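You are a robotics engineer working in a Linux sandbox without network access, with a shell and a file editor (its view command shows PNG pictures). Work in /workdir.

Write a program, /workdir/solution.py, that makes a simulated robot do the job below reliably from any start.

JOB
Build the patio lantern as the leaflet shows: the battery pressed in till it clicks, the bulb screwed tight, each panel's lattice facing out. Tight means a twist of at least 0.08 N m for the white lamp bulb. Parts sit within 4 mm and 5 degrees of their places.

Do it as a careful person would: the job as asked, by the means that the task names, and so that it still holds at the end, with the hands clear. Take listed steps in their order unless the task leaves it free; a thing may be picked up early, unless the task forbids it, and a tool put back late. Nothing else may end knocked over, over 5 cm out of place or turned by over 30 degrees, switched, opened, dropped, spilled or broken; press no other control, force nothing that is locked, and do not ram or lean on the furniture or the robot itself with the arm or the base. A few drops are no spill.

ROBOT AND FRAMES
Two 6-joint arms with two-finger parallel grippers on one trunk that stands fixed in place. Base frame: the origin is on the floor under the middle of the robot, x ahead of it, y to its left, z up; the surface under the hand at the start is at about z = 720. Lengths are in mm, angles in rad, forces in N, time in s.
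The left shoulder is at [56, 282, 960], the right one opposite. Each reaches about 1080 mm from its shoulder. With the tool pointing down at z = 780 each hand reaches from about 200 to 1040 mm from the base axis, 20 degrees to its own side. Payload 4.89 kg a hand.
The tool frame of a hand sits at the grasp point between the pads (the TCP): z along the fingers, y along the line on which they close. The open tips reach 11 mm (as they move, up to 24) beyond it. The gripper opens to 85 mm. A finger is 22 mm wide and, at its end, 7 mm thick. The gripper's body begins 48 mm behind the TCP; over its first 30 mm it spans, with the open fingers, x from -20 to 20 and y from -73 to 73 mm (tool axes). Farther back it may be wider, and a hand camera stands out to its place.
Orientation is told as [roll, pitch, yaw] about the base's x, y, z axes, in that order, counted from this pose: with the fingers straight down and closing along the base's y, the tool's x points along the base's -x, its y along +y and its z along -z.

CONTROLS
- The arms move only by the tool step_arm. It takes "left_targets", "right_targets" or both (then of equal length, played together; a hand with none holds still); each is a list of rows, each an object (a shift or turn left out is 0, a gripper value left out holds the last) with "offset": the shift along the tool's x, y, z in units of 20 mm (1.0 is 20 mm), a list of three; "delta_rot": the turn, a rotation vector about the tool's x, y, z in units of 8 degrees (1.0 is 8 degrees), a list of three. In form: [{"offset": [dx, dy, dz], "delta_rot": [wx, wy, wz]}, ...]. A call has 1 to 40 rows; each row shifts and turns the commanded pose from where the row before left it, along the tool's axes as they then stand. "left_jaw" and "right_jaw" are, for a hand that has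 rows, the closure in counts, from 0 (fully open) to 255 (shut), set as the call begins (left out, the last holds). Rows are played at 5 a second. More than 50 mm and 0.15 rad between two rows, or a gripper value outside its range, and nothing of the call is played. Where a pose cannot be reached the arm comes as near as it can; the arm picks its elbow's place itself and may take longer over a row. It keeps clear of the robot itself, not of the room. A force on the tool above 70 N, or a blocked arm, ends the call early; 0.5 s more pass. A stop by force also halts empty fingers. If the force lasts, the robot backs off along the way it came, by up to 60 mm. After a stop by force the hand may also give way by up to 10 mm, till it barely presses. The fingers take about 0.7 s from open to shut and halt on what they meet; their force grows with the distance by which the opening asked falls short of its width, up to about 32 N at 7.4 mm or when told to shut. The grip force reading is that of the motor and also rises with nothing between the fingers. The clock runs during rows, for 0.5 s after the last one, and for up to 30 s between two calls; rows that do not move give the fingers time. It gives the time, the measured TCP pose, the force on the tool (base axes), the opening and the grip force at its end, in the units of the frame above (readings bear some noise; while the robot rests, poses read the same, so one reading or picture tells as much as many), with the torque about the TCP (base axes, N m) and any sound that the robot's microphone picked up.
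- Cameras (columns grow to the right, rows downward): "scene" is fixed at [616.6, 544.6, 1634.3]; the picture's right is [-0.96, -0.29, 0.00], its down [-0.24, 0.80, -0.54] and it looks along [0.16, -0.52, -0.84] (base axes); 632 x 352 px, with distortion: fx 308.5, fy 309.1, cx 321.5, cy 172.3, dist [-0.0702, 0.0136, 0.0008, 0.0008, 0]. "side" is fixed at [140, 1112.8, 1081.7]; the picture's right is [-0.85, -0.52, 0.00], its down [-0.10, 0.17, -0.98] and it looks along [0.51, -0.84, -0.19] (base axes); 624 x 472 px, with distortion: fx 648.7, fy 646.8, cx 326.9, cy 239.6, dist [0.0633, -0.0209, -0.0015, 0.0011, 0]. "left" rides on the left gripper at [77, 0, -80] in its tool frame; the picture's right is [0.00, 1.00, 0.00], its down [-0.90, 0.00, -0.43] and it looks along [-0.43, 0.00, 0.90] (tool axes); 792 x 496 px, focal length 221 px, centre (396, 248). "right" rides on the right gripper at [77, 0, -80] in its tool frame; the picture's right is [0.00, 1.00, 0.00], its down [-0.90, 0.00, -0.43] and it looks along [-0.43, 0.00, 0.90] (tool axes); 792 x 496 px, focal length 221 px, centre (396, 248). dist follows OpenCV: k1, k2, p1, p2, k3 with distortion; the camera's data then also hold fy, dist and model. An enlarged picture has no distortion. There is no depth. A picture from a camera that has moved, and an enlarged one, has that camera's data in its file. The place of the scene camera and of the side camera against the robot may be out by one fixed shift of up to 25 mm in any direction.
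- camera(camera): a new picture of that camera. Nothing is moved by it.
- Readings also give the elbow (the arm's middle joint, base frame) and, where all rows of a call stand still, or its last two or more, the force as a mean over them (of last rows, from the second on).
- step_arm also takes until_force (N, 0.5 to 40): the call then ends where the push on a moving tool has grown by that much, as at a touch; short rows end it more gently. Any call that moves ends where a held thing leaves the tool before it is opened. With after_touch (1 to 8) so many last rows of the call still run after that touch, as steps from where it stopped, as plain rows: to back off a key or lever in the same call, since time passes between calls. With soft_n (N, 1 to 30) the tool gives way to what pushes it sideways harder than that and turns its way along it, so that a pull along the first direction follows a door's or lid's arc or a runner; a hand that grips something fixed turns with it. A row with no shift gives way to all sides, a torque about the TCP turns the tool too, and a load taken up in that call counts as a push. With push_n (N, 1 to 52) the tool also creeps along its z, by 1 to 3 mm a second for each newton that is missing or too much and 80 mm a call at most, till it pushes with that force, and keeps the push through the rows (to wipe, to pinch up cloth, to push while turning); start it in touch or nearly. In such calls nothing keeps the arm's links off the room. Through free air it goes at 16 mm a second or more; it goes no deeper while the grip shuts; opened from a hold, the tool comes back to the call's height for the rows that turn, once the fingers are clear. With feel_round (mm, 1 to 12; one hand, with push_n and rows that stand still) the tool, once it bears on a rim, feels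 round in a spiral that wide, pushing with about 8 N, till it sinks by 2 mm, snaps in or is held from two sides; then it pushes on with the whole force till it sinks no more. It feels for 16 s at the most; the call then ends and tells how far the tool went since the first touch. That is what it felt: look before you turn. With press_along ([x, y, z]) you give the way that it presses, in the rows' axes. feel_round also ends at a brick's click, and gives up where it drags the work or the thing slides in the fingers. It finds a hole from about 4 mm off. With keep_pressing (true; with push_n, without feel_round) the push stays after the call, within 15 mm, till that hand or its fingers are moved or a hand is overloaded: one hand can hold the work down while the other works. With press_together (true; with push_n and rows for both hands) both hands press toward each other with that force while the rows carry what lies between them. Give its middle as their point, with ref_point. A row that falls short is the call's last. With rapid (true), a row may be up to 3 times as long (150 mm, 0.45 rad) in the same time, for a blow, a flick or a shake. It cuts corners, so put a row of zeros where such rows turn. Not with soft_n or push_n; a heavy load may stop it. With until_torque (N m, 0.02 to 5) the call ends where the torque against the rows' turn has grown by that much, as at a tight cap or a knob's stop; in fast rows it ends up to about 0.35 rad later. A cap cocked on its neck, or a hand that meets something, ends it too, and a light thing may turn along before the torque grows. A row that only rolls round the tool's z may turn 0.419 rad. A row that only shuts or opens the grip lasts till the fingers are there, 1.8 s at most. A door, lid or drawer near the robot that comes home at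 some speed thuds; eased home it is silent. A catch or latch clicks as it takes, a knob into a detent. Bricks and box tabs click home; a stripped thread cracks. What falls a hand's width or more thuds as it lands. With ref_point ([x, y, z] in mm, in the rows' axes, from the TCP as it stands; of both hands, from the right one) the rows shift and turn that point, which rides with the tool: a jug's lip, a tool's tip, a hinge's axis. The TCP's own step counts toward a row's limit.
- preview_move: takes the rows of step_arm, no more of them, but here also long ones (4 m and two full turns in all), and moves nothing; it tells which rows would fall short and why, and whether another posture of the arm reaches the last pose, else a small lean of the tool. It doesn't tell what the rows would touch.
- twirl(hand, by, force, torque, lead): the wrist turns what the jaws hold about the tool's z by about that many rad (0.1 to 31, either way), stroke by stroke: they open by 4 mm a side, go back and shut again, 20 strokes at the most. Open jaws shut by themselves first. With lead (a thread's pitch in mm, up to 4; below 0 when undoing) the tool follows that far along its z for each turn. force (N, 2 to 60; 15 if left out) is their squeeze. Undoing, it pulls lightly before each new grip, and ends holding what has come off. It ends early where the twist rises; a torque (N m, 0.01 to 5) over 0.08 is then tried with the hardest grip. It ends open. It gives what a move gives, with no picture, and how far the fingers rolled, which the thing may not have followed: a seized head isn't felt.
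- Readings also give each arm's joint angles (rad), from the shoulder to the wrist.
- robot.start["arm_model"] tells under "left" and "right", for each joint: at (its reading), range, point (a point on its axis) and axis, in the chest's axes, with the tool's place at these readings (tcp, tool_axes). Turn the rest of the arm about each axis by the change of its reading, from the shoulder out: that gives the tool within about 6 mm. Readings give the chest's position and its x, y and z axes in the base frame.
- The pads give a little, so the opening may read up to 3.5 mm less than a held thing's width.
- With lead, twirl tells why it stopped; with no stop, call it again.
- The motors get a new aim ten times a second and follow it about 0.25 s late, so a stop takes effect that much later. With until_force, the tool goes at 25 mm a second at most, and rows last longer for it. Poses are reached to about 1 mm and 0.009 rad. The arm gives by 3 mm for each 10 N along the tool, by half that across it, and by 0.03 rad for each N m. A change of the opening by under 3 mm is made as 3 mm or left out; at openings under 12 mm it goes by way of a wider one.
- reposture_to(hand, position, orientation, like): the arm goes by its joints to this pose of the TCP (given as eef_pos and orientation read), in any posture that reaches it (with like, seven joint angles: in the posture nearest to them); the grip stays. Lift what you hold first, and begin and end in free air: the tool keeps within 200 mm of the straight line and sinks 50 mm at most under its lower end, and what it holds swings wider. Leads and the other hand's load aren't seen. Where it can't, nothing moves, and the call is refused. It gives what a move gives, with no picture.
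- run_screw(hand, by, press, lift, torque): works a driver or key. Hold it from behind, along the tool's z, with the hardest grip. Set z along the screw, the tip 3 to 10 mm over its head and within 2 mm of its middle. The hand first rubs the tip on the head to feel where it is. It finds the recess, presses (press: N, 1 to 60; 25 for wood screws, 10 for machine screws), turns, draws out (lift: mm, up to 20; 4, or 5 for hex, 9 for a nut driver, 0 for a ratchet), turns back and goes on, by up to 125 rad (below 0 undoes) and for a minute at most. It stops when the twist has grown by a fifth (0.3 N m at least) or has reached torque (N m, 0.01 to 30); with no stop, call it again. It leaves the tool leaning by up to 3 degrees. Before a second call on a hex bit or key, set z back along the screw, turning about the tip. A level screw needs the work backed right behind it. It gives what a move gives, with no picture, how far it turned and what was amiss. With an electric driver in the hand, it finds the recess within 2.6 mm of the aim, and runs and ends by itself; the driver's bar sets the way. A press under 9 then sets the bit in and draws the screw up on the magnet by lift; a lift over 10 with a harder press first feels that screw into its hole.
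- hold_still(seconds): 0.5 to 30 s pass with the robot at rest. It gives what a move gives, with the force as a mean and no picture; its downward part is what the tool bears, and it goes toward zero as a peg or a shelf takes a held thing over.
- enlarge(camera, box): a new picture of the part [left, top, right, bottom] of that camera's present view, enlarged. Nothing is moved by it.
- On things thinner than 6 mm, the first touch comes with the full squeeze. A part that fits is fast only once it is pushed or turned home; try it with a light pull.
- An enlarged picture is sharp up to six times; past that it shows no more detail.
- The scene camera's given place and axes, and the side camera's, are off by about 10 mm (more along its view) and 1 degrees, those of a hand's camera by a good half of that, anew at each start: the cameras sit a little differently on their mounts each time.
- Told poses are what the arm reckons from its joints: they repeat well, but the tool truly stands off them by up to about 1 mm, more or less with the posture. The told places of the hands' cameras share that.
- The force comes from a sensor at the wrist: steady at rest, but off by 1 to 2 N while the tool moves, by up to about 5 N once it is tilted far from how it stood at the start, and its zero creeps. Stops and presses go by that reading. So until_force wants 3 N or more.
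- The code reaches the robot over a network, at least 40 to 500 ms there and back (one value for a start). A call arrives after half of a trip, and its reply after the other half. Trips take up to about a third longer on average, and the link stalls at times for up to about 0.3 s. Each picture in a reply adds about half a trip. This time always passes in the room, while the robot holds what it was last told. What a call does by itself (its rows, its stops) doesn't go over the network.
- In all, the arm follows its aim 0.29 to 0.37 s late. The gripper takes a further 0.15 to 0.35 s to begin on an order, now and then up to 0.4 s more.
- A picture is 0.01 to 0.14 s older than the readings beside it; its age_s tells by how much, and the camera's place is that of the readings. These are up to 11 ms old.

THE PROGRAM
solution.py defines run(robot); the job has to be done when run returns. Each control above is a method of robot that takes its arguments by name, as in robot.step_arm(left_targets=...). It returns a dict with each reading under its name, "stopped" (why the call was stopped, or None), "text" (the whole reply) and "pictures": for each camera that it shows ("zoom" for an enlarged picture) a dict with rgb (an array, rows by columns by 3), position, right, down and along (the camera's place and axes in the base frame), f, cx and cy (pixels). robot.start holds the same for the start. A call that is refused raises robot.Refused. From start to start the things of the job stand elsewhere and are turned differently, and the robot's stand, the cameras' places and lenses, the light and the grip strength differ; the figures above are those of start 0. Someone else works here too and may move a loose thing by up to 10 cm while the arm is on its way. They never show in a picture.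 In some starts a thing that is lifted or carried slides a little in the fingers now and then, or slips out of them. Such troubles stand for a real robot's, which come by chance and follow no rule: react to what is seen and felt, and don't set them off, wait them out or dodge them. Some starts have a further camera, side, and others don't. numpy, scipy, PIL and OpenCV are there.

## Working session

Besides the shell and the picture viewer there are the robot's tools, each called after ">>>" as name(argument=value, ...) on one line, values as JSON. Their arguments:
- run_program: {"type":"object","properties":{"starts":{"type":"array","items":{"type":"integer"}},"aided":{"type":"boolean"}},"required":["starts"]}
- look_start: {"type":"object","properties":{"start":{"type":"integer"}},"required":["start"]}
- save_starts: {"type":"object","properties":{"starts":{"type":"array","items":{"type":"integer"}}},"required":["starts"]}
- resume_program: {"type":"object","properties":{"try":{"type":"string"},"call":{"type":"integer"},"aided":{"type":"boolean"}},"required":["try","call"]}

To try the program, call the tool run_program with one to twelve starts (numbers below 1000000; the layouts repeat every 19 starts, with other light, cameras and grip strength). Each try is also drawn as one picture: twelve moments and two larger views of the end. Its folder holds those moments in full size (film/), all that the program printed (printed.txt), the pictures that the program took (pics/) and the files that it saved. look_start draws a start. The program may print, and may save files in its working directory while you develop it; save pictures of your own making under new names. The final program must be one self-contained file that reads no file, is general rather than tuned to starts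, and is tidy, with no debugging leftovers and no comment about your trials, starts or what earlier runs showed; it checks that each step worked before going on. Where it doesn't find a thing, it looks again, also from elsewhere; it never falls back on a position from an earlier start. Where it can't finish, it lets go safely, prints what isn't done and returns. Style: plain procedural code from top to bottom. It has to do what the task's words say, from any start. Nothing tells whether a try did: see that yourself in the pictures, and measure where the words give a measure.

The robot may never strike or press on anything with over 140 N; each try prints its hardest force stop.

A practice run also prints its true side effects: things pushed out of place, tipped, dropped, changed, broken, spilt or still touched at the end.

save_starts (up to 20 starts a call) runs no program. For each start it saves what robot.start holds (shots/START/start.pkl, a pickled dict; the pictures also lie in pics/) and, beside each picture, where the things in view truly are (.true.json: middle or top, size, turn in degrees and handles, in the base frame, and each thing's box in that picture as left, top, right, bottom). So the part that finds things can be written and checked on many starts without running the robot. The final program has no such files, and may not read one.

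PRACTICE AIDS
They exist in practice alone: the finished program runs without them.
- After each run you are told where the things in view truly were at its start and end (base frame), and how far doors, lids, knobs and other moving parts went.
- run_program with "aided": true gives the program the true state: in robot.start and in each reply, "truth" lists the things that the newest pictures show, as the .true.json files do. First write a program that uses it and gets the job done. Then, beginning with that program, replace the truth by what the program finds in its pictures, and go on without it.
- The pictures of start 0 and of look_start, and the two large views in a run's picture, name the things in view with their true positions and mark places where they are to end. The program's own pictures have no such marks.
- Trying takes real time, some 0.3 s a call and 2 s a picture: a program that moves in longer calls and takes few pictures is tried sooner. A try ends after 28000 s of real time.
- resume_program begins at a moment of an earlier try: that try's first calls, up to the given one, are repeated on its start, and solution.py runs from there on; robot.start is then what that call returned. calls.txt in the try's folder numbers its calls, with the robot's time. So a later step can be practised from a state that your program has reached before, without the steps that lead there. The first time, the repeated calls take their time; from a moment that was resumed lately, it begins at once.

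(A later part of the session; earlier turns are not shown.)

```bash
cd /workdir; mkdir -p tmp; cat > tmp/tt.py <<'E'
import json,glob,pickle
for s in range(19):
    th={}
    for f in sorted(glob.glob(f'shots/{s}/pics/*.true.json')):
        for t in json.load(open(f))['things']:
            th[(t['name'],tuple(t['centre']))]=t
    d=pickle.load(open(f'shots/{s}/start.pkl','rb'))
    print('== start',s,d['left_eef_pos'],d['right_eef_pos'],d['chest position'],list(d['pictures']),[ (p['rgb'].shape,p['f']) for p in d['pictures'].values()])
    for k in sorted(th):
        t=th[k]; print('   ',t['name'],t['centre'],t['size'],t['yaw'],t['tilt'],t['foot_top_z'],{a:b for a,b in t.items() if a not in ('name','centre','size','yaw','tilt','foot_top_z','box')} or '')
E
python3 tmp/tt.py
```

```text
== start 0 [650.1, 267.6, 1033.5] [680.8, -282.9, 1019.9] [-0.1, 0.1, 959.8] ['scene', 'right', 'left', 'side'] [((352, 632, 3), 308.5), ((496, 792, 3), 221.1), ((496, 792, 3), 221.1), ((472, 624, 3), 648.7)]
    green battery pack [652.0, 397.0, 731.0] [60.0, 22.0, 36.0] 61.0 90 [720.0, 742.0] 
    grooved post [897.0, -330.0, 808.0] [20.0, 20.0, 156.0] -98.0 0 [730.0, 886.0] 
    grooved post [906.0, -269.0, 808.0] [20.0, 20.0, 156.0] -98.0 0 [730.0, 886.0] 
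    grooved post [915.0, -208.0, 808.0] [20.0, 20.0, 156.0] -98.0 0 [730.0, 886.0] 
    grooved post [924.0, -146.0, 808.0] [20.0, 20.0, 156.0] -98.0 0 [730.0, 886.0] 
    lantern base [859.0, 39.0, 743.0] [164.0, 164.0, 47.0] -154.0 0 [720.0, 767.0] 
    lantern roof [689.0, -293.0, 748.0] [166.0, 166.0, 56.0] 5.0 0 [720.0, 776.0] 
    lattice panel [865.0, 260.0, 797.0] [103.0, 4.0, 139.0] -21.0 3 [728.0, 867.0] 
    lattice panel [886.0, 316.0, 797.0] [103.0, 4.0, 139.0] -21.0 3 [728.0, 867.0] 
    lattice panel [908.0, 373.0, 797.0] [103.0, 4.0, 139.0] -21.0 3 [728.0, 867.0] 
    lattice panel [929.0, 429.0, 797.0] [103.0, 4.0, 139.0] -21.0 3 [728.0, 867.0] 
    panel holder [898.0, 348.0, 734.0] [132.0, 240.0, 28.0] -21.0 0 [720.0, 748.0] 
    post holder [910.0, -238.0, 737.0] [70.0, 250.0, 34.0] -8.0 0 [720.0, 754.0] 
    white lamp bulb [627.0, 47.0, 738.0] [36.0, 36.0, 74.0] -59.0 90 [720.0, 756.0] 
== start 1 [537.6, 160.4, 1033.4] [600.8, -318.8, 988.5] [-0.1, 0.3, 960.1] ['scene', 'right', 'left', 'side'] [((352, 632, 3), 298.3), ((496, 792, 3), 221.1), ((496, 792, 3), 221.1), ((472, 624, 3), 531.6)]
    green battery pack [661.0, 282.0, 731.0] [60.0, 22.0, 36.0] -152.0 90 [720.0, 742.0] 
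    grooved post [888.0, -105.0, 808.0] [20.0, 20.0, 156.0] -85.0 0 [730.0, 886.0] 
    grooved post [894.0, -166.0, 808.0] [20.0, 20.0, 156.0] -85.0 0 [730.0, 886.0] 
    grooved post [899.0, -228.0, 808.0] [20.0, 20.0, 156.0] -85.0 0 [730.0, 886.0] 
    grooved post [905.0, -290.0, 808.0] [20.0, 20.0, 156.0] -85.0 0 [730.0, 886.0] 
    lantern base [711.0, 26.0, 743.0] [164.0, 164.0, 47.0] 26.0 0 [720.0, 767.0] 
    lantern roof [707.0, -349.0, 748.0] [166.0, 166.0, 56.0] 106.0 0 [720.0, 776.0] 
    lattice panel [911.0, 129.0, 797.0] [103.0, 4.0, 139.0] 0.0 3 [728.0, 867.0] 
    lattice panel [911.0, 189.0, 797.0] [103.0, 4.0, 139.0] 0.0 3 [728.0, 867.0] 
    lattice panel [912.0, 249.0, 797.0] [103.0, 4.0, 139.0] 0.0 3 [728.0, 867.0] 
    lattice panel [912.0, 309.0, 797.0] [103.0, 4.0, 139.0] 0.0 3 [728.0, 867.0] 
    post holder [897.0, -197.0, 737.0] [70.0, 250.0, 34.0] 5.0 0 [720.0, 754.0] 
    white lamp bulb [767.0, 482.0, 738.0] [36.0, 36.0, 74.0] 110.0 90 [720.0, 756.0] 
== start 2 [617.7, 203.0, 984.0] [597.7, -321.2, 1059.1] [-0.1, 0.2, 960.3] ['scene', 'right', 'left', 'side'] [((352, 632, 3), 450.4), ((496, 792, 3), 221.1), ((496, 792, 3), 221.1), ((472, 624, 3), 648.7)]
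    green battery pack [626.0, -42.0, 731.0] [60.0, 22.0, 36.0] -123.0 90 [720.0, 742.0] 
    grooved post [926.0, -168.0, 808.0] [20.0, 20.0, 156.0] -83.0 0 [730.0, 886.0] 
    grooved post [934.0, -230.0, 808.0] [20.0, 20.0, 156.0] -83.0 0 [730.0, 886.0] 
    grooved post [942.0, -291.0, 808.0] [20.0, 20.0, 156.0] -83.0 0 [730.0, 886.0] 
    grooved post [950.0, -353.0, 808.0] [20.0, 20.0, 156.0] -83.0 0 [730.0, 886.0] 
    lantern base [770.0, 17.0, 743.0] [164.0, 164.0, 47.0] -91.0 0 [720.0, 767.0] 
    lantern roof [742.0, -308.0, 748.0] [166.0, 166.0, 56.0] -60.0 0 [720.0, 776.0] 
    lattice panel [842.0, 196.0, 797.0] [103.0, 4.0, 139.0] -21.0 3 [728.0, 867.0] 
    lattice panel [864.0, 252.0, 797.0] [103.0, 4.0, 139.0] -21.0 3 [728.0, 867.0] 
    lattice panel [886.0, 308.0, 797.0] [103.0, 4.0, 139.0] -21.0 3 [728.0, 867.0] 
    lattice panel [908.0, 364.0, 797.0] [103.0, 4.0, 139.0] -21.0 3 [728.0, 867.0] 
    panel holder [877.0, 284.0, 734.0] [132.0, 240.0, 28.0] -21.0 0 [720.0, 748.0] 
    white lamp bulb [928.0, 35.0, 738.0] [36.0, 36.0, 74.0] -106.0 90 [720.0, 756.0] 
== start 3 [398.8, 609.0, 1074.4] [624.6, -244.1, 992.3] [0.0, -0.0, 960.0] ['scene', 'right', 'left', 'side'] [((352, 632, 3), 365.3), ((496, 792, 3), 221.1), ((496, 792, 3), 221.1), ((472, 624, 3), 632.8)]
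    green battery pack [705.0, 482.0, 731.0] [60.0, 22.0, 36.0] -21.0 90 [720.0, 742.0] 
    grooved post [857.0, -158.0, 808.0] [20.0, 20.0, 156.0] -81.0 0 [730.0, 886.0] 
    grooved post [867.0, -220.0, 808.0] [20.0, 20.0, 156.0] -81.0 0 [730.0, 886.0] 
    grooved post [876.0, -281.0, 808.0] [20.0, 20.0, 156.0] -81.0 0 [730.0, 886.0] 
    grooved post [885.0, -342.0, 808.0] [20.0, 20.0, 156.0] -81.0 0 [730.0, 886.0] 
    lantern base [754.0, 47.0, 743.0] [164.0, 164.0, 47.0] 86.0 0 [720.0, 767.0] 
    lantern roof [675.0, -254.0, 748.0] [166.0, 166.0, 56.0] -112.0 0 [720.0, 776.0] 
    lattice panel [868.0, 252.0, 797.0] [103.0, 4.0, 139.0] -4.0 3 [728.0, 867.0] 
    lattice panel [872.0, 312.0, 797.0] [103.0, 4.0, 139.0] -4.0 3 [728.0, 867.0] 
    lattice panel [876.0, 372.0, 797.0] [103.0, 4.0, 139.0] -4.0 3 [728.0, 867.0] 
    lattice panel [880.0, 432.0, 797.0] [103.0, 4.0, 139.0] -4.0 3 [728.0, 867.0] 
    post holder [871.0, -250.0, 737.0] [70.0, 250.0, 34.0] 9.0 0 [720.0, 754.0] 
    white lamp bulb [745.0, 398.0, 738.0] [36.0, 36.0, 74.0] -50.0 90 [720.0, 756.0] 
== start 4 [619.5, 180.7, 1014.2] [527.9, -274.0, 1061.0] [-0.0, 0.1, 960.0] ['scene', 'right', 'left', 'side'] [((352, 632, 3), 287.0), ((496, 792, 3), 221.1), ((496, 792, 3), 221.1), ((472, 624, 3), 535.6)]
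    green battery pack [561.0, 281.0, 731.0] [60.0, 22.0, 36.0] -29.0 90 [720.0, 742.0] 
    grooved post [833.0, -410.0, 808.0] [20.0, 20.0, 156.0] -96.0 0 [730.0, 886.0] 
    grooved post [840.0, -348.0, 808.0] [20.0, 20.0, 156.0] -96.0 0 [730.0, 886.0] 
    grooved post [847.0, -286.0, 808.0] [20.0, 20.0, 156.0] -96.0 0 [730.0, 886.0] 
    grooved post [854.0, -225.0, 808.0] [20.0, 20.0, 156.0] -96.0 0 [730.0, 886.0] 
    lantern base [738.0, -57.0, 743.0] [164.0, 164.0, 47.0] -50.0 0 [720.0, 767.0] 
    lantern roof [666.0, -390.0, 748.0] [166.0, 166.0, 56.0] -28.0 0 [720.0, 776.0] 
    lattice panel [696.0, 186.0, 797.0] [103.0, 4.0, 139.0] -22.0 3 [728.0, 867.0] 
    lattice panel [719.0, 242.0, 797.0] [103.0, 4.0, 139.0] -22.0 3 [728.0, 867.0] 
    lattice panel [741.0, 297.0, 797.0] [103.0, 4.0, 139.0] -22.0 3 [728.0, 867.0] 
    lattice panel [764.0, 353.0, 797.0] [103.0, 4.0, 139.0] -22.0 3 [728.0, 867.0] 
    panel holder [731.0, 273.0, 734.0] [132.0, 240.0, 28.0] -22.0 0 [720.0, 748.0] 
    white lamp bulb [683.0, 104.0, 738.0] [36.0, 36.0, 74.0] 72.0 90 [720.0, 756.0] 
== start 5 [541.0, 149.5, 1045.0] [556.4, -300.2, 996.6] [-0.1, 0.0, 960.2] ['scene', 'right', 'left', 'side'] [((352, 632, 3), 448.3), ((496, 792, 3), 221.1), ((496, 792, 3), 221.1), ((472, 624, 3), 561.4)]
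    green battery pack [935.0, 193.0, 731.0] [60.0, 22.0, 36.0] 35.0 90 [720.0, 742.0] 
    grooved post [893.0, -254.0, 808.0] [20.0, 20.0, 156.0] -79.0 0 [730.0, 886.0] 
    grooved post [905.0, -314.0, 808.0] [20.0, 20.0, 156.0] -79.0 0 [730.0, 886.0] 
    grooved post [917.0, -375.0, 808.0] [20.0, 20.0, 156.0] -79.0 0 [730.0, 886.0] 
    grooved post [929.0, -436.0, 808.0] [20.0, 20.0, 156.0] -79.0 0 [730.0, 886.0] 
    lantern base [679.0, -66.0, 743.0] [164.0, 164.0, 47.0] -81.0 0 [720.0, 767.0] 
    lantern roof [712.0, -454.0, 748.0] [166.0, 166.0, 56.0] 81.0 0 [720.0, 776.0] 
    lattice panel [695.0, 296.0, 797.0] [103.0, 4.0, 139.0] 23.0 3 [728.0, 867.0] 
    lattice panel [719.0, 240.0, 797.0] [103.0, 4.0, 139.0] 23.0 3 [728.0, 867.0] 
    lattice panel [742.0, 185.0, 797.0] [103.0, 4.0, 139.0] 23.0 3 [728.0, 867.0] 
    lattice panel [765.0, 130.0, 797.0] [103.0, 4.0, 139.0] 23.0 3 [728.0, 867.0] 
    panel holder [729.0, 216.0, 734.0] [132.0, 240.0, 28.0] 23.0 0 [720.0, 748.0] 
    post holder [911.0, -345.0, 737.0] [70.0, 250.0, 34.0] 11.0 0 [720.0, 754.0] 
    white lamp bulb [890.0, -135.0, 738.0] [36.0, 36.0, 74.0] -132.0 90 [720.0, 756.0] 
== start 6 [654.0, 370.1, 1014.8] [532.8, -174.5, 995.6] [-0.0, -0.0, 960.1] ['scene', 'right', 'left', 'side'] [((352, 632, 3), 327.4), ((496, 792, 3), 221.1), ((496, 792, 3), 221.1), ((472, 624, 3), 611.8)]
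    green battery pack [636.0, 481.0, 731.0] [60.0, 22.0, 36.0] 43.0 90 [720.0, 742.0] 
    grooved post [840.0, -83.0, 808.0] [20.0, 20.0, 156.0] -67.0 0 [730.0, 886.0] 
    grooved post [864.0, -140.0, 808.0] [20.0, 20.0, 156.0] -67.0 0 [730.0, 886.0] 
    grooved post [889.0, -197.0, 808.0] [20.0, 20.0, 156.0] -67.0 0 [730.0, 886.0] 
    grooved post [913.0, -254.0, 808.0] [20.0, 20.0, 156.0] -67.0 0 [730.0, 886.0] 
    lantern base [735.0, 74.0, 743.0] [164.0, 164.0, 47.0] -171.0 0 [720.0, 767.0] 
    lantern roof [679.0, -215.0, 748.0] [166.0, 166.0, 56.0] -94.0 0 [720.0, 776.0] 
    lattice panel [815.0, 436.0, 797.0] [103.0, 4.0, 139.0] 10.0 3 [728.0, 867.0] 
    lattice panel [825.0, 377.0, 797.0] [103.0, 4.0, 139.0] 10.0 3 [728.0, 867.0] 
    lattice panel [836.0, 318.0, 797.0] [103.0, 4.0, 139.0] 10.0 3 [728.0, 867.0] 
    lattice panel [847.0, 259.0, 797.0] [103.0, 4.0, 139.0] 10.0 3 [728.0, 867.0] 
    panel holder [830.0, 352.0, 734.0] [132.0, 240.0, 28.0] 10.0 0 [720.0, 748.0] 
    post holder [877.0, -169.0, 737.0] [70.0, 250.0, 34.0] 23.0 0 [720.0, 754.0] 
    white lamp bulb [585.0, 248.0, 738.0] [36.0, 36.0, 74.0] 14.0 90 [720.0, 756.0] 
== start 7 [555.3, 250.7, 1029.7] [647.2, -310.6, 1015.7] [-0.0, 0.1, 960.1] ['scene', 'right', 'left', 'side'] [((352, 632, 3), 322.4), ((496, 792, 3), 221.1), ((496, 792, 3), 221.1), ((472, 624, 3), 556.4)]
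    green battery pack [579.0, 300.0, 731.0] [60.0, 22.0, 36.0] -33.0 90 [720.0, 742.0] 
    grooved post [793.0, -128.0, 808.0] [20.0, 20.0, 156.0] -89.0 0 [730.0, 886.0] 
    grooved post [795.0, -190.0, 808.0] [20.0, 20.0, 156.0] -89.0 0 [730.0, 886.0] 
    grooved post [796.0, -252.0, 808.0] [20.0, 20.0, 156.0] -89.0 0 [730.0, 886.0] 
    grooved post [798.0, -314.0, 808.0] [20.0, 20.0, 156.0] -89.0 0 [730.0, 886.0] 
    lantern base [799.0, 32.0, 743.0] [164.0, 164.0, 47.0] 75.0 0 [720.0, 767.0] 
    lantern roof [636.0, -300.0, 748.0] [166.0, 166.0, 56.0] -103.0 0 [720.0, 776.0] 
    lattice panel [727.0, 389.0, 797.0] [103.0, 4.0, 139.0] 15.0 3 [728.0, 867.0] 
    lattice panel [743.0, 331.0, 797.0] [103.0, 4.0, 139.0] 15.0 3 [728.0, 867.0] 
    lattice panel [758.0, 273.0, 797.0] [103.0, 4.0, 139.0] 15.0 3 [728.0, 867.0] 
    lattice panel [774.0, 215.0, 797.0] [103.0, 4.0, 139.0] 15.0 3 [728.0, 867.0] 
    panel holder [749.0, 306.0, 734.0] [132.0, 240.0, 28.0] 15.0 0 [720.0, 748.0] 
    post holder [796.0, -221.0, 737.0] [70.0, 250.0, 34.0] 1.0 0 [720.0, 754.0] 
    white lamp bulb [582.0, 420.0, 738.0] [36.0, 36.0, 74.0] 61.0 90 [720.0, 756.0] 
== start 8 [531.4, 179.0, 1004.0] [532.4, -317.2, 1068.1] [0.1, -0.1, 960.1] ['scene', 'right', 'left', 'side'] [((352, 632, 3), 312.9), ((496, 792, 3), 221.1), ((496, 792, 3), 221.1), ((472, 624, 3), 596.3)]
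    green battery pack [611.0, 243.0, 731.0] [60.0, 22.0, 36.0] 144.0 90 [720.0, 742.0] 
    grooved post [815.0, -276.0, 808.0] [20.0, 20.0, 156.0] -69.0 0 [730.0, 886.0] 
    grooved post [837.0, -334.0, 808.0] [20.0, 20.0, 156.0] -69.0 0 [730.0, 886.0] 
    grooved post [859.0, -392.0, 808.0] [20.0, 20.0, 156.0] -69.0 0 [730.0, 886.0] 
    grooved post [881.0, -450.0, 808.0] [20.0, 20.0, 156.0] -69.0 0 [730.0, 886.0] 
    lantern base [832.0, -62.0, 743.0] [164.0, 164.0, 47.0] 81.0 0 [720.0, 767.0] 
    lantern roof [638.0, -329.0, 748.0] [166.0, 166.0, 56.0] -103.0 0 [720.0, 776.0] 
    lattice panel [781.0, 125.0, 797.0] [103.0, 4.0, 139.0] -7.0 3 [728.0, 867.0] 
    lattice panel [789.0, 184.0, 797.0] [103.0, 4.0, 139.0] -7.0 3 [728.0, 867.0] 
    lattice panel [797.0, 244.0, 797.0] [103.0, 4.0, 139.0] -7.0 3 [728.0, 867.0] 
    lattice panel [805.0, 303.0, 797.0] [103.0, 4.0, 139.0] -7.0 3 [728.0, 867.0] 
    panel holder [794.0, 218.0, 734.0] [132.0, 240.0, 28.0] -7.0 0 [720.0, 748.0] 
    white lamp bulb [633.0, 133.0, 738.0] [36.0, 36.0, 74.0] 54.0 90 [720.0, 756.0] 
== start 9 [628.8, 290.7, 1038.9] [523.1, -200.3, 1065.8] [-0.2, -0.0, 960.0] ['scene', 'right', 'left', 'side'] [((352, 632, 3), 419.6), ((496, 792, 3), 221.1), ((496, 792, 3), 221.1), ((472, 624, 3), 648.7)]
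    green battery pack [660.0, 106.0, 731.0] [60.0, 22.0, 36.0] -19.0 90 [720.0, 742.0] 
    grooved post [874.0, -212.0, 808.0] [20.0, 20.0, 156.0] -69.0 0 [730.0, 886.0] 
    grooved post [897.0, -270.0, 808.0] [20.0, 20.0, 156.0] -69.0 0 [730.0, 886.0] 
    grooved post [919.0, -328.0, 808.0] [20.0, 20.0, 156.0] -69.0 0 [730.0, 886.0] 
    grooved post [941.0, -386.0, 808.0] [20.0, 20.0, 156.0] -69.0 0 [730.0, 886.0] 
    lantern base [918.0, -27.0, 743.0] [164.0, 164.0, 47.0] 161.0 0 [720.0, 767.0] 
    lantern roof [687.0, -89.0, 748.0] [166.0, 166.0, 56.0] 113.0 0 [720.0, 776.0] 
    lattice panel [864.0, 385.0, 797.0] [103.0, 4.0, 139.0] 8.0 3 [728.0, 867.0] 
    lattice panel [872.0, 326.0, 797.0] [103.0, 4.0, 139.0] 8.0 3 [728.0, 867.0] 
    lattice panel [880.0, 266.0, 797.0] [103.0, 4.0, 139.0] 8.0 3 [728.0, 867.0] 
    lattice panel [888.0, 207.0, 797.0] [103.0, 4.0, 139.0] 8.0 3 [728.0, 867.0] 
    panel holder [876.0, 300.0, 734.0] [132.0, 240.0, 28.0] 8.0 0 [720.0, 748.0] 
    white lamp bulb [672.0, 332.0, 738.0] [36.0, 36.0, 74.0] 118.0 90 [720.0, 756.0] 
== start 10 [644.7, 240.0, 994.1] [604.1, -401.5, 982.5] [-0.1, 0.1, 960.0] ['scene', 'right', 'left', 'side'] [((352, 632, 3), 326.1), ((496, 792, 3), 221.1), ((496, 792, 3), 221.1), ((472, 624, 3), 648.7)]
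    green battery pack [629.0, 82.0, 731.0] [60.0, 22.0, 36.0] 124.0 90 [720.0, 742.0] 
    grooved post [859.0, -238.0, 808.0] [20.0, 20.0, 156.0] -67.0 0 [730.0, 886.0] 
    grooved post [883.0, -295.0, 808.0] [20.0, 20.0, 156.0] -67.0 0 [730.0, 886.0] 
    grooved post [908.0, -352.0, 808.0] [20.0, 20.0, 156.0] -67.0 0 [730.0, 886.0] 
    grooved post [932.0, -409.0, 808.0] [20.0, 20.0, 156.0] -67.0 0 [730.0, 886.0] 
    lantern base [844.0, -37.0, 743.0] [164.0, 164.0, 47.0] 56.0 0 [720.0, 767.0] 
    lantern roof [695.0, -288.0, 748.0] [166.0, 166.0, 56.0] -84.0 0 [720.0, 776.0] 
    lattice panel [814.0, 134.0, 797.0] [103.0, 4.0, 139.0] -6.0 3 [728.0, 867.0] 
    lattice panel [820.0, 194.0, 797.0] [103.0, 4.0, 139.0] -6.0 3 [728.0, 867.0] 
    lattice panel [826.0, 254.0, 797.0] [103.0, 4.0, 139.0] -6.0 3 [728.0, 867.0] 
    lattice panel [832.0, 313.0, 797.0] [103.0, 4.0, 139.0] -6.0 3 [728.0, 867.0] 
    panel holder [823.0, 228.0, 734.0] [132.0, 240.0, 28.0] -6.0 0 [720.0, 748.0] 
    post holder [896.0, -323.0, 737.0] [70.0, 250.0, 34.0] 23.0 0 [720.0, 754.0] 
    white lamp bulb [630.0, -27.0, 738.0] [36.0, 36.0, 74.0] -99.0 90 [720.0, 756.0] 
== start 11 [716.2, 240.2, 974.5] [707.8, -279.3, 980.7] [0.1, 0.1, 960.2] ['scene', 'right', 'left', 'side'] [((352, 632, 3), 400.5), ((496, 792, 3), 221.1), ((496, 792, 3), 221.1), ((472, 624, 3), 590.4)]
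    green battery pack [548.0, 427.0, 731.0] [60.0, 22.0, 36.0] 4.0 90 [720.0, 742.0] 
    grooved post [719.0, -167.0, 808.0] [20.0, 20.0, 156.0] -73.0 0 [730.0, 886.0] 
    grooved post [738.0, -226.0, 808.0] [20.0, 20.0, 156.0] -73.0 0 [730.0, 886.0] 
    grooved post [756.0, -285.0, 808.0] [20.0, 20.0, 156.0] -73.0 0 [730.0, 886.0] 
    grooved post [775.0, -344.0, 808.0] [20.0, 20.0, 156.0] -73.0 0 [730.0, 886.0] 
    lantern base [745.0, 39.0, 743.0] [164.0, 164.0, 47.0] 169.0 0 [720.0, 767.0] 
    lantern roof [569.0, -266.0, 748.0] [166.0, 166.0, 56.0] 87.0 0 [720.0, 776.0] 
    lattice panel [686.0, 201.0, 797.0] [103.0, 4.0, 139.0] -14.0 3 [728.0, 867.0] 
    lattice panel [700.0, 259.0, 797.0] [103.0, 4.0, 139.0] -14.0 3 [728.0, 867.0] 
    lattice panel [714.0, 317.0, 797.0] [103.0, 4.0, 139.0] -14.0 3 [728.0, 867.0] 
    lattice panel [729.0, 375.0, 797.0] [103.0, 4.0, 139.0] -14.0 3 [728.0, 867.0] 
    leaflet [966.0, 89.0, 853.0] [420.0, 193.0, 265.0] -91.0 0 [720.0, 985.0] 
    panel holder [708.0, 292.0, 734.0] [132.0, 240.0, 28.0] -14.0 0 [720.0, 748.0] 
    post holder [747.0, -255.0, 737.0] [70.0, 250.0, 34.0] 17.0 0 [720.0, 754.0] 
    white lamp bulb [456.0, 314.0, 738.0] [36.0, 36.0, 74.0] 44.0 90 [720.0, 756.0] 
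== start 12 [643.5, 179.7, 990.2] [542.9, -349.7, 1068.6] [-0.1, -0.1, 960.0] ['scene', 'right', 'left', 'side'] [((352, 632, 3), 368.1), ((496, 792, 3), 221.1), ((496, 792, 3), 221.1), ((472, 624, 3), 527.1)]
    green battery pack [609.0, 115.0, 731.0] [60.0, 22.0, 36.0] -67.0 90 [720.0, 742.0] 
    grooved post [759.0, -422.0, 808.0] [20.0, 20.0, 156.0] -112.0 0 [730.0, 886.0] 
    grooved post [782.0, -364.0, 808.0] [20.0, 20.0, 156.0] -112.0 0 [730.0, 886.0] 
    grooved post [805.0, -307.0, 808.0] [20.0, 20.0, 156.0] -112.0 0 [730.0, 886.0] 
    grooved post [829.0, -249.0, 808.0] [20.0, 20.0, 156.0] -112.0 0 [730.0, 886.0] 
    lantern base [750.0, -47.0, 743.0] [164.0, 164.0, 47.0] -83.0 0 [720.0, 767.0] 
    lantern roof [602.0, -253.0, 748.0] [166.0, 166.0, 56.0] 99.0 0 [720.0, 776.0] 
    lattice panel [761.0, 295.0, 797.0] [103.0, 4.0, 139.0] 11.0 3 [728.0, 867.0] 
    lattice panel [772.0, 236.0, 797.0] [103.0, 4.0, 139.0] 11.0 3 [728.0, 867.0] 
    lattice panel [783.0, 177.0, 797.0] [103.0, 4.0, 139.0] 11.0 3 [728.0, 867.0] 
    lattice panel [794.0, 118.0, 797.0] [103.0, 4.0, 139.0] 11.0 3 [728.0, 867.0] 
    panel holder [777.0, 211.0, 734.0] [132.0, 240.0, 28.0] 11.0 0 [720.0, 748.0] 
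    post holder [794.0, -335.0, 737.0] [70.0, 250.0, 34.0] -22.0 0 [720.0, 754.0] 
    white lamp bulb [565.0, 285.0, 738.0] [36.0, 36.0, 74.0] -143.0 90 [720.0, 756.0] 
== start 13 [672.8, 159.3, 1010.7] [621.2, -342.1, 986.3] [-0.0, -0.1, 960.0] ['scene', 'right', 'left', 'side'] [((352, 632, 3), 353.7), ((496, 792, 3), 221.1), ((496, 792, 3), 221.1), ((472, 624, 3), 520.2)]
    green battery pack [669.0, 293.0, 731.0] [60.0, 22.0, 36.0] 101.0 90 [720.0, 742.0] 
    grooved post [890.0, -364.0, 808.0] [20.0, 20.0, 156.0] -117.0 0 [730.0, 886.0] 
    grooved post [918.0, -309.0, 808.0] [20.0, 20.0, 156.0] -117.0 0 [730.0, 886.0] 
    grooved post [947.0, -254.0, 808.0] [20.0, 20.0, 156.0] -117.0 0 [730.0, 886.0] 
    grooved post [975.0, -198.0, 808.0] [20.0, 20.0, 156.0] -117.0 0 [730.0, 886.0] 
    lantern base [829.0, -26.0, 743.0] [164.0, 164.0, 47.0] -118.0 0 [720.0, 767.0] 
    lantern roof [726.0, -271.0, 748.0] [166.0, 166.0, 56.0] -97.0 0 [720.0, 776.0] 
    lattice panel [852.0, 177.0, 797.0] [103.0, 4.0, 139.0] -12.0 3 [728.0, 867.0] 
    lattice panel [865.0, 236.0, 797.0] [103.0, 4.0, 139.0] -12.0 3 [728.0, 867.0] 
    lattice panel [877.0, 295.0, 797.0] [103.0, 4.0, 139.0] -12.0 3 [728.0, 867.0] 
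    lattice panel [890.0, 353.0, 797.0] [103.0, 4.0, 139.0] -12.0 3 [728.0, 867.0] 
    panel holder [872.0, 269.0, 734.0] [132.0, 240.0, 28.0] -12.0 0 [720.0, 748.0] 
    post holder [933.0, -281.0, 737.0] [70.0, 250.0, 34.0] -27.0 0 [720.0, 754.0] 
    white lamp bulb [643.0, 117.0, 738.0] [36.0, 36.0, 74.0] -135.0 90 [720.0, 756.0] 
== start 14 [534.6, 166.8, 1067.5] [574.8, -243.4, 1015.8] [0.1, -0.1, 960.0] ['scene', 'right', 'left', 'side'] [((352, 632, 3), 318.8), ((496, 792, 3), 221.1), ((496, 792, 3), 221.1), ((472, 624, 3), 503.6)]
    green battery pack [540.0, 300.0, 731.0] [60.0, 22.0, 36.0] 87.0 90 [720.0, 742.0] 
    grooved post [735.0, -340.0, 808.0] [20.0, 20.0, 156.0] -110.0 0 [730.0, 886.0] 
    grooved post [757.0, -282.0, 808.0] [20.0, 20.0, 156.0] -110.0 0 [730.0, 886.0] 
    grooved post [778.0, -224.0, 808.0] [20.0, 20.0, 156.0] -110.0 0 [730.0, 886.0] 
    grooved post [800.0, -166.0, 808.0] [20.0, 20.0, 156.0] -110.0 0 [730.0, 886.0] 
    lantern base [696.0, 22.0, 743.0] [164.0, 164.0, 47.0] -13.0 0 [720.0, 767.0] 
    lantern roof [559.0, -254.0, 748.0] [166.0, 166.0, 56.0] 125.0 0 [720.0, 776.0] 
    lattice panel [708.0, 216.0, 797.0] [103.0, 4.0, 139.0] -20.0 3 [728.0, 867.0] 
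    lattice panel [728.0, 272.0, 797.0] [103.0, 4.0, 139.0] -20.0 3 [728.0, 867.0] 
    lattice panel [748.0, 329.0, 797.0] [103.0, 4.0, 139.0] -20.0 3 [728.0, 867.0] 
    lattice panel [768.0, 385.0, 797.0] [103.0, 4.0, 139.0] -20.0 3 [728.0, 867.0] 
    panel holder [739.0, 304.0, 734.0] [132.0, 240.0, 28.0] -20.0 0 [720.0, 748.0] 
    post holder [767.0, -253.0, 737.0] [70.0, 250.0, 34.0] -20.0 0 [720.0, 754.0] 
    white lamp bulb [529.0, 416.0, 738.0] [36.0, 36.0, 74.0] -81.0 90 [720.0, 756.0] 
== start 15 [632.1, 165.2, 1055.7] [571.9, -299.5, 1067.5] [0.1, -0.1, 960.0] ['scene', 'right', 'left', 'side'] [((352, 632, 3), 320.2), ((496, 792, 3), 221.1), ((496, 792, 3), 221.1), ((472, 624, 3), 519.6)]
    green battery pack [576.0, 217.0, 731.0] [60.0, 22.0, 36.0] 93.0 90 [720.0, 742.0] 
    grooved post [850.0, -278.0, 808.0] [20.0, 20.0, 156.0] -88.0 0 [730.0, 886.0] 
    grooved post [853.0, -339.0, 808.0] [20.0, 20.0, 156.0] -88.0 0 [730.0, 886.0] 
    grooved post [855.0, -401.0, 808.0] [20.0, 20.0, 156.0] -88.0 0 [730.0, 886.0] 
    grooved post [858.0, -463.0, 808.0] [20.0, 20.0, 156.0] -88.0 0 [730.0, 886.0] 
    lantern base [772.0, -74.0, 743.0] [164.0, 164.0, 47.0] -172.0 0 [720.0, 767.0] 
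    lantern roof [632.0, -320.0, 748.0] [166.0, 166.0, 56.0] 177.0 0 [720.0, 776.0] 
    lattice panel [804.0, 93.0, 797.0] [103.0, 4.0, 139.0] -30.0 3 [728.0, 867.0] 
    lattice panel [833.0, 145.0, 797.0] [103.0, 4.0, 139.0] -30.0 3 [728.0, 867.0] 
    lattice panel [863.0, 197.0, 797.0] [103.0, 4.0, 139.0] -30.0 3 [728.0, 867.0] 
    lattice panel [893.0, 249.0, 797.0] [103.0, 4.0, 139.0] -30.0 3 [728.0, 867.0] 
    panel holder [850.0, 175.0, 734.0] [132.0, 240.0, 28.0] -30.0 0 [720.0, 748.0] 
    post holder [854.0, -370.0, 737.0] [70.0, 250.0, 34.0] 2.0 0 [720.0, 754.0] 
    white lamp bulb [637.0, -106.0, 738.0] [36.0, 36.0, 74.0] -10.0 90 [720.0, 756.0] 
== start 16 [645.5, 225.6, 971.3] [577.5, -329.2, 990.0] [-0.1, 0.1, 960.1] ['scene', 'right', 'left', 'side'] [((352, 632, 3), 341.2), ((496, 792, 3), 221.1), ((496, 792, 3), 221.1), ((472, 624, 3), 636.8)]
    green battery pack [701.0, 144.0, 731.0] [60.0, 22.0, 36.0] 107.0 90 [720.0, 742.0] 
    grooved post [910.0, -425.0, 808.0] [20.0, 20.0, 156.0] -109.0 0 [730.0, 886.0] 
    grooved post [930.0, -366.0, 808.0] [20.0, 20.0, 156.0] -109.0 0 [730.0, 886.0] 
    grooved post [950.0, -308.0, 808.0] [20.0, 20.0, 156.0] -109.0 0 [730.0, 886.0] 
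    grooved post [971.0, -249.0, 808.0] [20.0, 20.0, 156.0] -109.0 0 [730.0, 886.0] 
    lantern base [804.0, -84.0, 743.0] [164.0, 164.0, 47.0] -87.0 0 [720.0, 767.0] 
    lantern roof [739.0, -356.0, 748.0] [166.0, 166.0, 56.0] 93.0 0 [720.0, 776.0] 
    lattice panel [823.0, 275.0, 797.0] [103.0, 4.0, 139.0] 19.0 3 [728.0, 867.0] 
    lattice panel [843.0, 219.0, 797.0] [103.0, 4.0, 139.0] 19.0 3 [728.0, 867.0] 
    lattice panel [863.0, 162.0, 797.0] [103.0, 4.0, 139.0] 19.0 3 [728.0, 867.0] 
    lattice panel [883.0, 105.0, 797.0] [103.0, 4.0, 139.0] 19.0 3 [728.0, 867.0] 
    panel holder [851.0, 194.0, 734.0] [132.0, 240.0, 28.0] 19.0 0 [720.0, 748.0] 
    post holder [940.0, -337.0, 737.0] [70.0, 250.0, 34.0] -19.0 0 [720.0, 754.0] 
    white lamp bulb [602.0, 16.0, 738.0] [36.0, 36.0, 74.0] 154.0 90 [720.0, 756.0] 
== start 17 [411.0, 586.2, 1069.1] [598.7, -324.0, 1020.0] [-0.2, -0.1, 960.0] ['scene', 'right', 'left', 'side'] [((352, 632, 3), 450.4), ((496, 792, 3), 221.1), ((496, 792, 3), 221.1), ((472, 624, 3), 586.6)]
    green battery pack [623.0, 161.0, 731.0] [60.0, 22.0, 36.0] 1.0 90 [720.0, 742.0] 
    grooved post [891.0, -185.0, 808.0] [20.0, 20.0, 156.0] -70.0 0 [730.0, 886.0] 
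    grooved post [913.0, -243.0, 808.0] [20.0, 20.0, 156.0] -70.0 0 [730.0, 886.0] 
    grooved post [934.0, -301.0, 808.0] [20.0, 20.0, 156.0] -70.0 0 [730.0, 886.0] 
    grooved post [956.0, -360.0, 808.0] [20.0, 20.0, 156.0] -70.0 0 [730.0, 886.0] 
    lantern base [845.0, -20.0, 743.0] [164.0, 164.0, 47.0] -6.0 0 [720.0, 767.0] 
    lantern roof [704.0, -333.0, 748.0] [166.0, 166.0, 56.0] 24.0 0 [720.0, 776.0] 
    lattice panel [831.0, 221.0, 797.0] [103.0, 4.0, 139.0] -15.0 3 [728.0, 867.0] 
    lattice panel [847.0, 278.0, 797.0] [103.0, 4.0, 139.0] -15.0 3 [728.0, 867.0] 
    lattice panel [863.0, 336.0, 797.0] [103.0, 4.0, 139.0] -15.0 3 [728.0, 867.0] 
    lattice panel [878.0, 394.0, 797.0] [103.0, 4.0, 139.0] -15.0 3 [728.0, 867.0] 
    post holder [923.0, -272.0, 737.0] [70.0, 250.0, 34.0] 20.0 0 [720.0, 754.0] 
    white lamp bulb [631.0, 57.0, 738.0] [36.0, 36.0, 74.0] 129.0 90 [720.0, 756.0] 
== start 18 [601.6, 242.0, 1020.7] [614.3, -380.9, 991.0] [0.1, 0.2, 960.1] ['scene', 'right', 'left', 'side'] [((352, 632, 3), 322.8), ((496, 792, 3), 221.1), ((496, 792, 3), 221.1), ((472, 624, 3), 603.2)]
    green battery pack [621.0, 231.0, 731.0] [60.0, 22.0, 36.0] 156.0 90 [720.0, 742.0] 
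    grooved post [852.0, -229.0, 808.0] [20.0, 20.0, 156.0] -64.0 0 [730.0, 886.0] 
    grooved post [879.0, -284.0, 808.0] [20.0, 20.0, 156.0] -64.0 0 [730.0, 886.0] 
    grooved post [906.0, -340.0, 808.0] [20.0, 20.0, 156.0] -64.0 0 [730.0, 886.0] 
    grooved post [933.0, -396.0, 808.0] [20.0, 20.0, 156.0] -64.0 0 [730.0, 886.0] 
    lantern base [790.0, 2.0, 743.0] [164.0, 164.0, 47.0] -155.0 0 [720.0, 767.0] 
    lantern roof [683.0, -308.0, 748.0] [166.0, 166.0, 56.0] -109.0 0 [720.0, 776.0] 
    lattice panel [834.0, 370.0, 797.0] [103.0, 4.0, 139.0] 11.0 3 [728.0, 867.0] 
    lattice panel [846.0, 311.0, 797.0] [103.0, 4.0, 139.0] 11.0 3 [728.0, 867.0] 
    lattice panel [857.0, 252.0, 797.0] [103.0, 4.0, 139.0] 11.0 3 [728.0, 867.0] 
    lattice panel [868.0, 193.0, 797.0] [103.0, 4.0, 139.0] 11.0 3 [728.0, 867.0] 
    panel holder [851.0, 286.0, 734.0] [132.0, 240.0, 28.0] 11.0 0 [720.0, 748.0] 
    post holder [893.0, -312.0, 737.0] [70.0, 250.0, 34.0] 26.0 0 [720.0, 754.0] 
    white lamp bulb [622.0, 18.0, 738.0] [36.0, 36.0, 74.0] -150.0 90 [720.0, 756.0] 
```

```bash
cd /workdir; cat > solution.py <<'E'
import numpy as np
from PIL import Image
def run(robot):
    for i,(c,b) in enumerate([('side',[95,140,295,300]),('scene',[135,85,285,210]),('side',[240,250,360,320]),('right',[500,225,630,335]),('side',[370,230,500,320]),('left',[220,140,300,210]),('left',[445,160,515,220]),('side',[80,220,280,380]),('right',[340,270,510,400])]):
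        r=robot.enlarge(camera=c,box=b)
        p=r['pictures']['zoom']
        print(r['text'], p['rgb'].shape,{k:v for k,v in p.items() if k!='rgb'})
E
python3 - <<'E'
from PIL import Image
ims=[Image.open(f'/workdir/shots/{s}/pics/000_scene.png').convert('RGB') for s in range(1,10)]
W=Image.new('RGB',(632*3,352*3))
for i,im in enumerate(ims): W.paste(im,((i%3)*632,(i//3)*352))
W.save('/workdir/tmp/scenes.png')
E
```

```text
(no output)
```

>>> run_program(starts=[0])

```text
start 0: the program ran to its end; ended at 2 s after 9 calls; force stops 0; side effects: none; picture: runs/002_start0/film.png
truly, at the start (base frame, mm): lantern base middle [859.0, 39.0, 743.0], turned -154.0 degrees; grooved post middle [924.0, -146.0, 808.0], turned -98.0 degrees; grooved post middle [915.0, -208.0, 808.0], turned -98.0 degrees; grooved post middle [906.0, -269.0, 808.0], turned -98.0 degrees; grooved post middle [897.0, -330.0, 808.0], turned -98.0 degrees; lattice panel middle [929.0, 429.0, 797.0], turned -21.0 degrees; lattice panel middle [908.0, 373.0, 797.0], turned -21.0 degrees; lattice panel middle [886.0, 316.0, 797.0], turned -21.0 degrees; lattice panel middle [865.0, 260.0, 797.0], turned -21.0 degrees; lantern roof middle [689.0, -293.0, 748.0], turned 5.0 degrees; green battery pack middle [652.0, 397.0, 731.0], turned 61.0 degrees; white lamp bulb middle [627.0, 47.0, 738.0], turned -59.0 degrees; post holder middle [910.0, -238.0, 737.0], turned -8.0 degrees; panel holder middle [898.0, 348.0, 734.0], turned -21.0 degrees
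truly, at the end (base frame, mm): lantern base middle [859.0, 39.0, 743.0], turned -154.0 degrees; grooved post middle [924.0, -146.0, 808.0], turned -98.0 degrees; grooved post middle [915.0, -208.0, 808.0], turned -98.0 degrees; grooved post middle [906.0, -269.0, 808.0], turned -98.0 degrees; grooved post middle [897.0, -330.0, 808.0], turned -98.0 degrees; lattice panel middle [929.0, 429.0, 797.0], turned -21.0 degrees; lattice panel middle [908.0, 373.0, 797.0], turned -21.0 degrees; lattice panel middle [886.0, 316.0, 797.0], turned -21.0 degrees; lattice panel middle [865.0, 260.0, 797.0], turned -21.0 degrees; lantern roof middle [689.0, -293.0, 748.0], turned 5.0 degrees; green battery pack middle [652.0, 397.0, 731.0], turned 61.0 degrees; white lamp bulb middle [627.0, 47.0, 738.0], turned -59.0 degrees; post holder middle [910.0, -238.0, 737.0], turned -8.0 degrees; panel holder middle [898.0, 348.0, 734.0], turned -21.0 degrees
2 ,  0.1655, -0.9809]), 'along': array([ 0.5145, -0.8351, -0.1944]), 'f': 1907.1, 'cx': 697.4, 'cy': 293.0, 'age_s': 0.043}
2.73 times; it has an f, cx and cy of its own (351, 632, 3) {'position': array([ 616.6,  544.6, 1634.3]), 'right': array([-0.9576, -0.288 ,  0.    ]), 'down': array([-0.2419,  0.8042, -0.5429]), 'along': array([ 0.1563, -0.5199, -0.8398]), 'f': 841.9, 'cx': 628.8, 'cy': 245.9, 'age_s': 0.041}
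5.20 times; it has an f, cx and cy of its own (471, 624, 3) {'position': array([ 140. , 1112.8, 1081.7]), 'right': array([-0.8514, -0.5246,  0.    ]), 'down': array([-0.102 ,  0.1655, -0.9809]), 'along': array([ 0.5145, -0.8351, -0.1944]), 'f': 3374.5, 'cx': 451.7, 'cy': -1.5, 'age_s': 0.019}
4.51 times; it has an f, cx and cy of its own (496, 792, 3) {'position': array([ 604. , -282.6, 1099.7]), 'right': array([0.0046, 1.    , 0.0016]), 'down': array([ 0.9025, -0.0049,  0.4307]), 'along': array([ 4.307e-01, -5.000e-04, -9.025e-01]), 'f': 996.8, 'cx': -366.0, 'cy': 103.7, 'age_s': 0.043}
4.83 times; it has an f, cx and cy of its own (471, 624, 3) {'position': array([ 140. , 1112.8, 1081.7]), 'right': array([-0.8514, -0.5246,  0.    ]), 'down': array([-0.102 ,  0.1655, -0.9809]), 'along': array([ 0.5145, -0.8351, -0.1944]), 'f': 3133.9, 'cx': -208.1, 'cy': 64.1, 'age_s': 0.019}
7.08 times; it has an f, cx and cy of its own (496, 792, 3) {'position': array([ 573.1,  267.1, 1114.6]), 'right': array([ 1.9e-03,  1.0e+00, -7.0e-04]), 'down': array([ 0.9033, -0.0014,  0.4291]), 'along': array([ 0.4292, -0.0014, -0.9033]), 'f': 1566.4, 'cx': 1359.7, 'cy': 765.3, 'age_s': 0.035}
8.27 times; it has an f, cx and cy of its own (496, 792, 3) {'position': array([ 573.1,  267.1, 1114.6]), 'right': array([ 1.9e-03,  1.0e+00, -7.0e-04]), 'down': array([ 0.9033, -0.0014,  0.4291]), 'along': array([ 0.4292, -0.0014, -0.9033]), 'f': 1827.5, 'cx': -298.4, 'cy': 727.5, 'age_s': 0.022}
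2.94 times; it has an f, cx and cy of its own (471, 624, 3) {'position': array([ 140. , 1112.8, 1081.7]), 'right': array([-0.8514, -0.5246,  0.    ]), 'down': array([-0.102 ,  0.1655, -0.9809]), 'along': array([ 0.5145, -0.8351, -0.1944]), 'f': 1908.1, 'cx': 741.1, 'cy': 57.8, 'age_s': 0.048}
3.81 times; it has an f, cx and cy of its own (496, 792, 3) {'position': array([ 604. , -282.6, 1099.8]), 'right': array([0.0046, 1.    , 0.0016]), 'down': array([ 0.9025, -0.0049,  0.4307]), 'along': array([ 4.308e-01, -5.000e-04, -9.025e-01]), 'f': 843.4, 'cx': 285.4, 'cy': -83.9, 'age_s': 0.016}
```

View /workdir/tmp/scenes.png

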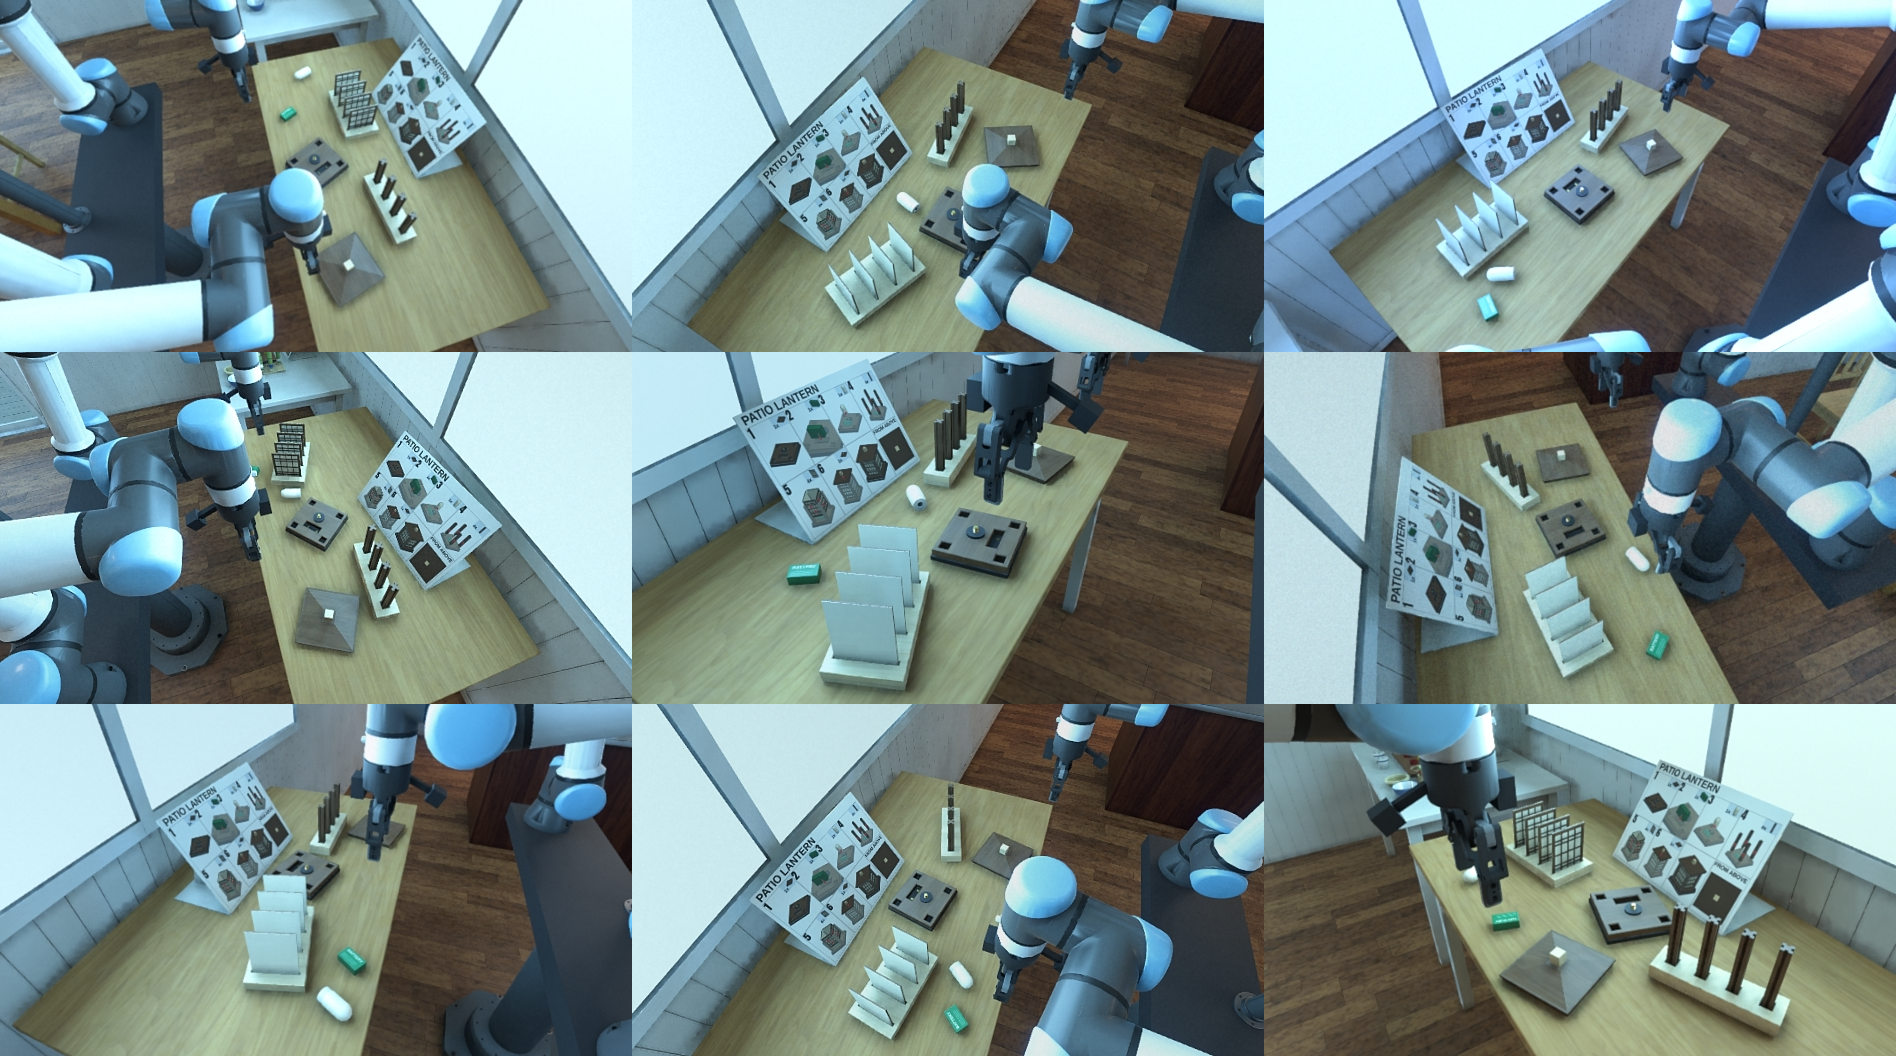

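```bash
cd /workdir; ls runs/002_start0 runs/002_start0/pics; cat runs/002_start0/calls.txt; python3 - <<'E'
from PIL import Image
import glob
fs=sorted(glob.glob('/workdir/runs/002_start0/pics/*zoom*.png'))
W=Image.new('RGB',(792*3,496*3))
for i,f in enumerate(fs): W.paste(Image.open(f).convert('RGB'),((i%3)*792,(i//3)*496))
W.save('/workdir/tmp/m.png')
E
```

```text
runs/002_start0:
calls.txt
film
film.png
pics
printed.txt
solution.py

runs/002_start0/pics:
000_left.json
000_left.png
000_right.json
000_right.png
000_scene.json
000_scene.png
000_side.json
000_side.png
001_zoom.json
001_zoom.png
002_zoom.json
002_zoom.png
003_zoom.json
003_zoom.png
004_zoom.json
004_zoom.png
005_zoom.json
005_zoom.png
006_zoom.json
006_zoom.png
007_zoom.json
007_zoom.png
008_zoom.json
008_zoom.png
009_zoom.json
009_zoom.png
1 0.1 s enlarge
2 0.3 s enlarge
3 0.5 s enlarge
4 0.7 s enlarge
5 0.9 s enlarge
6 1.1 s enlarge
7 1.4 s enlarge
8 1.6 s enlarge
9 1.8 s enlarge
```

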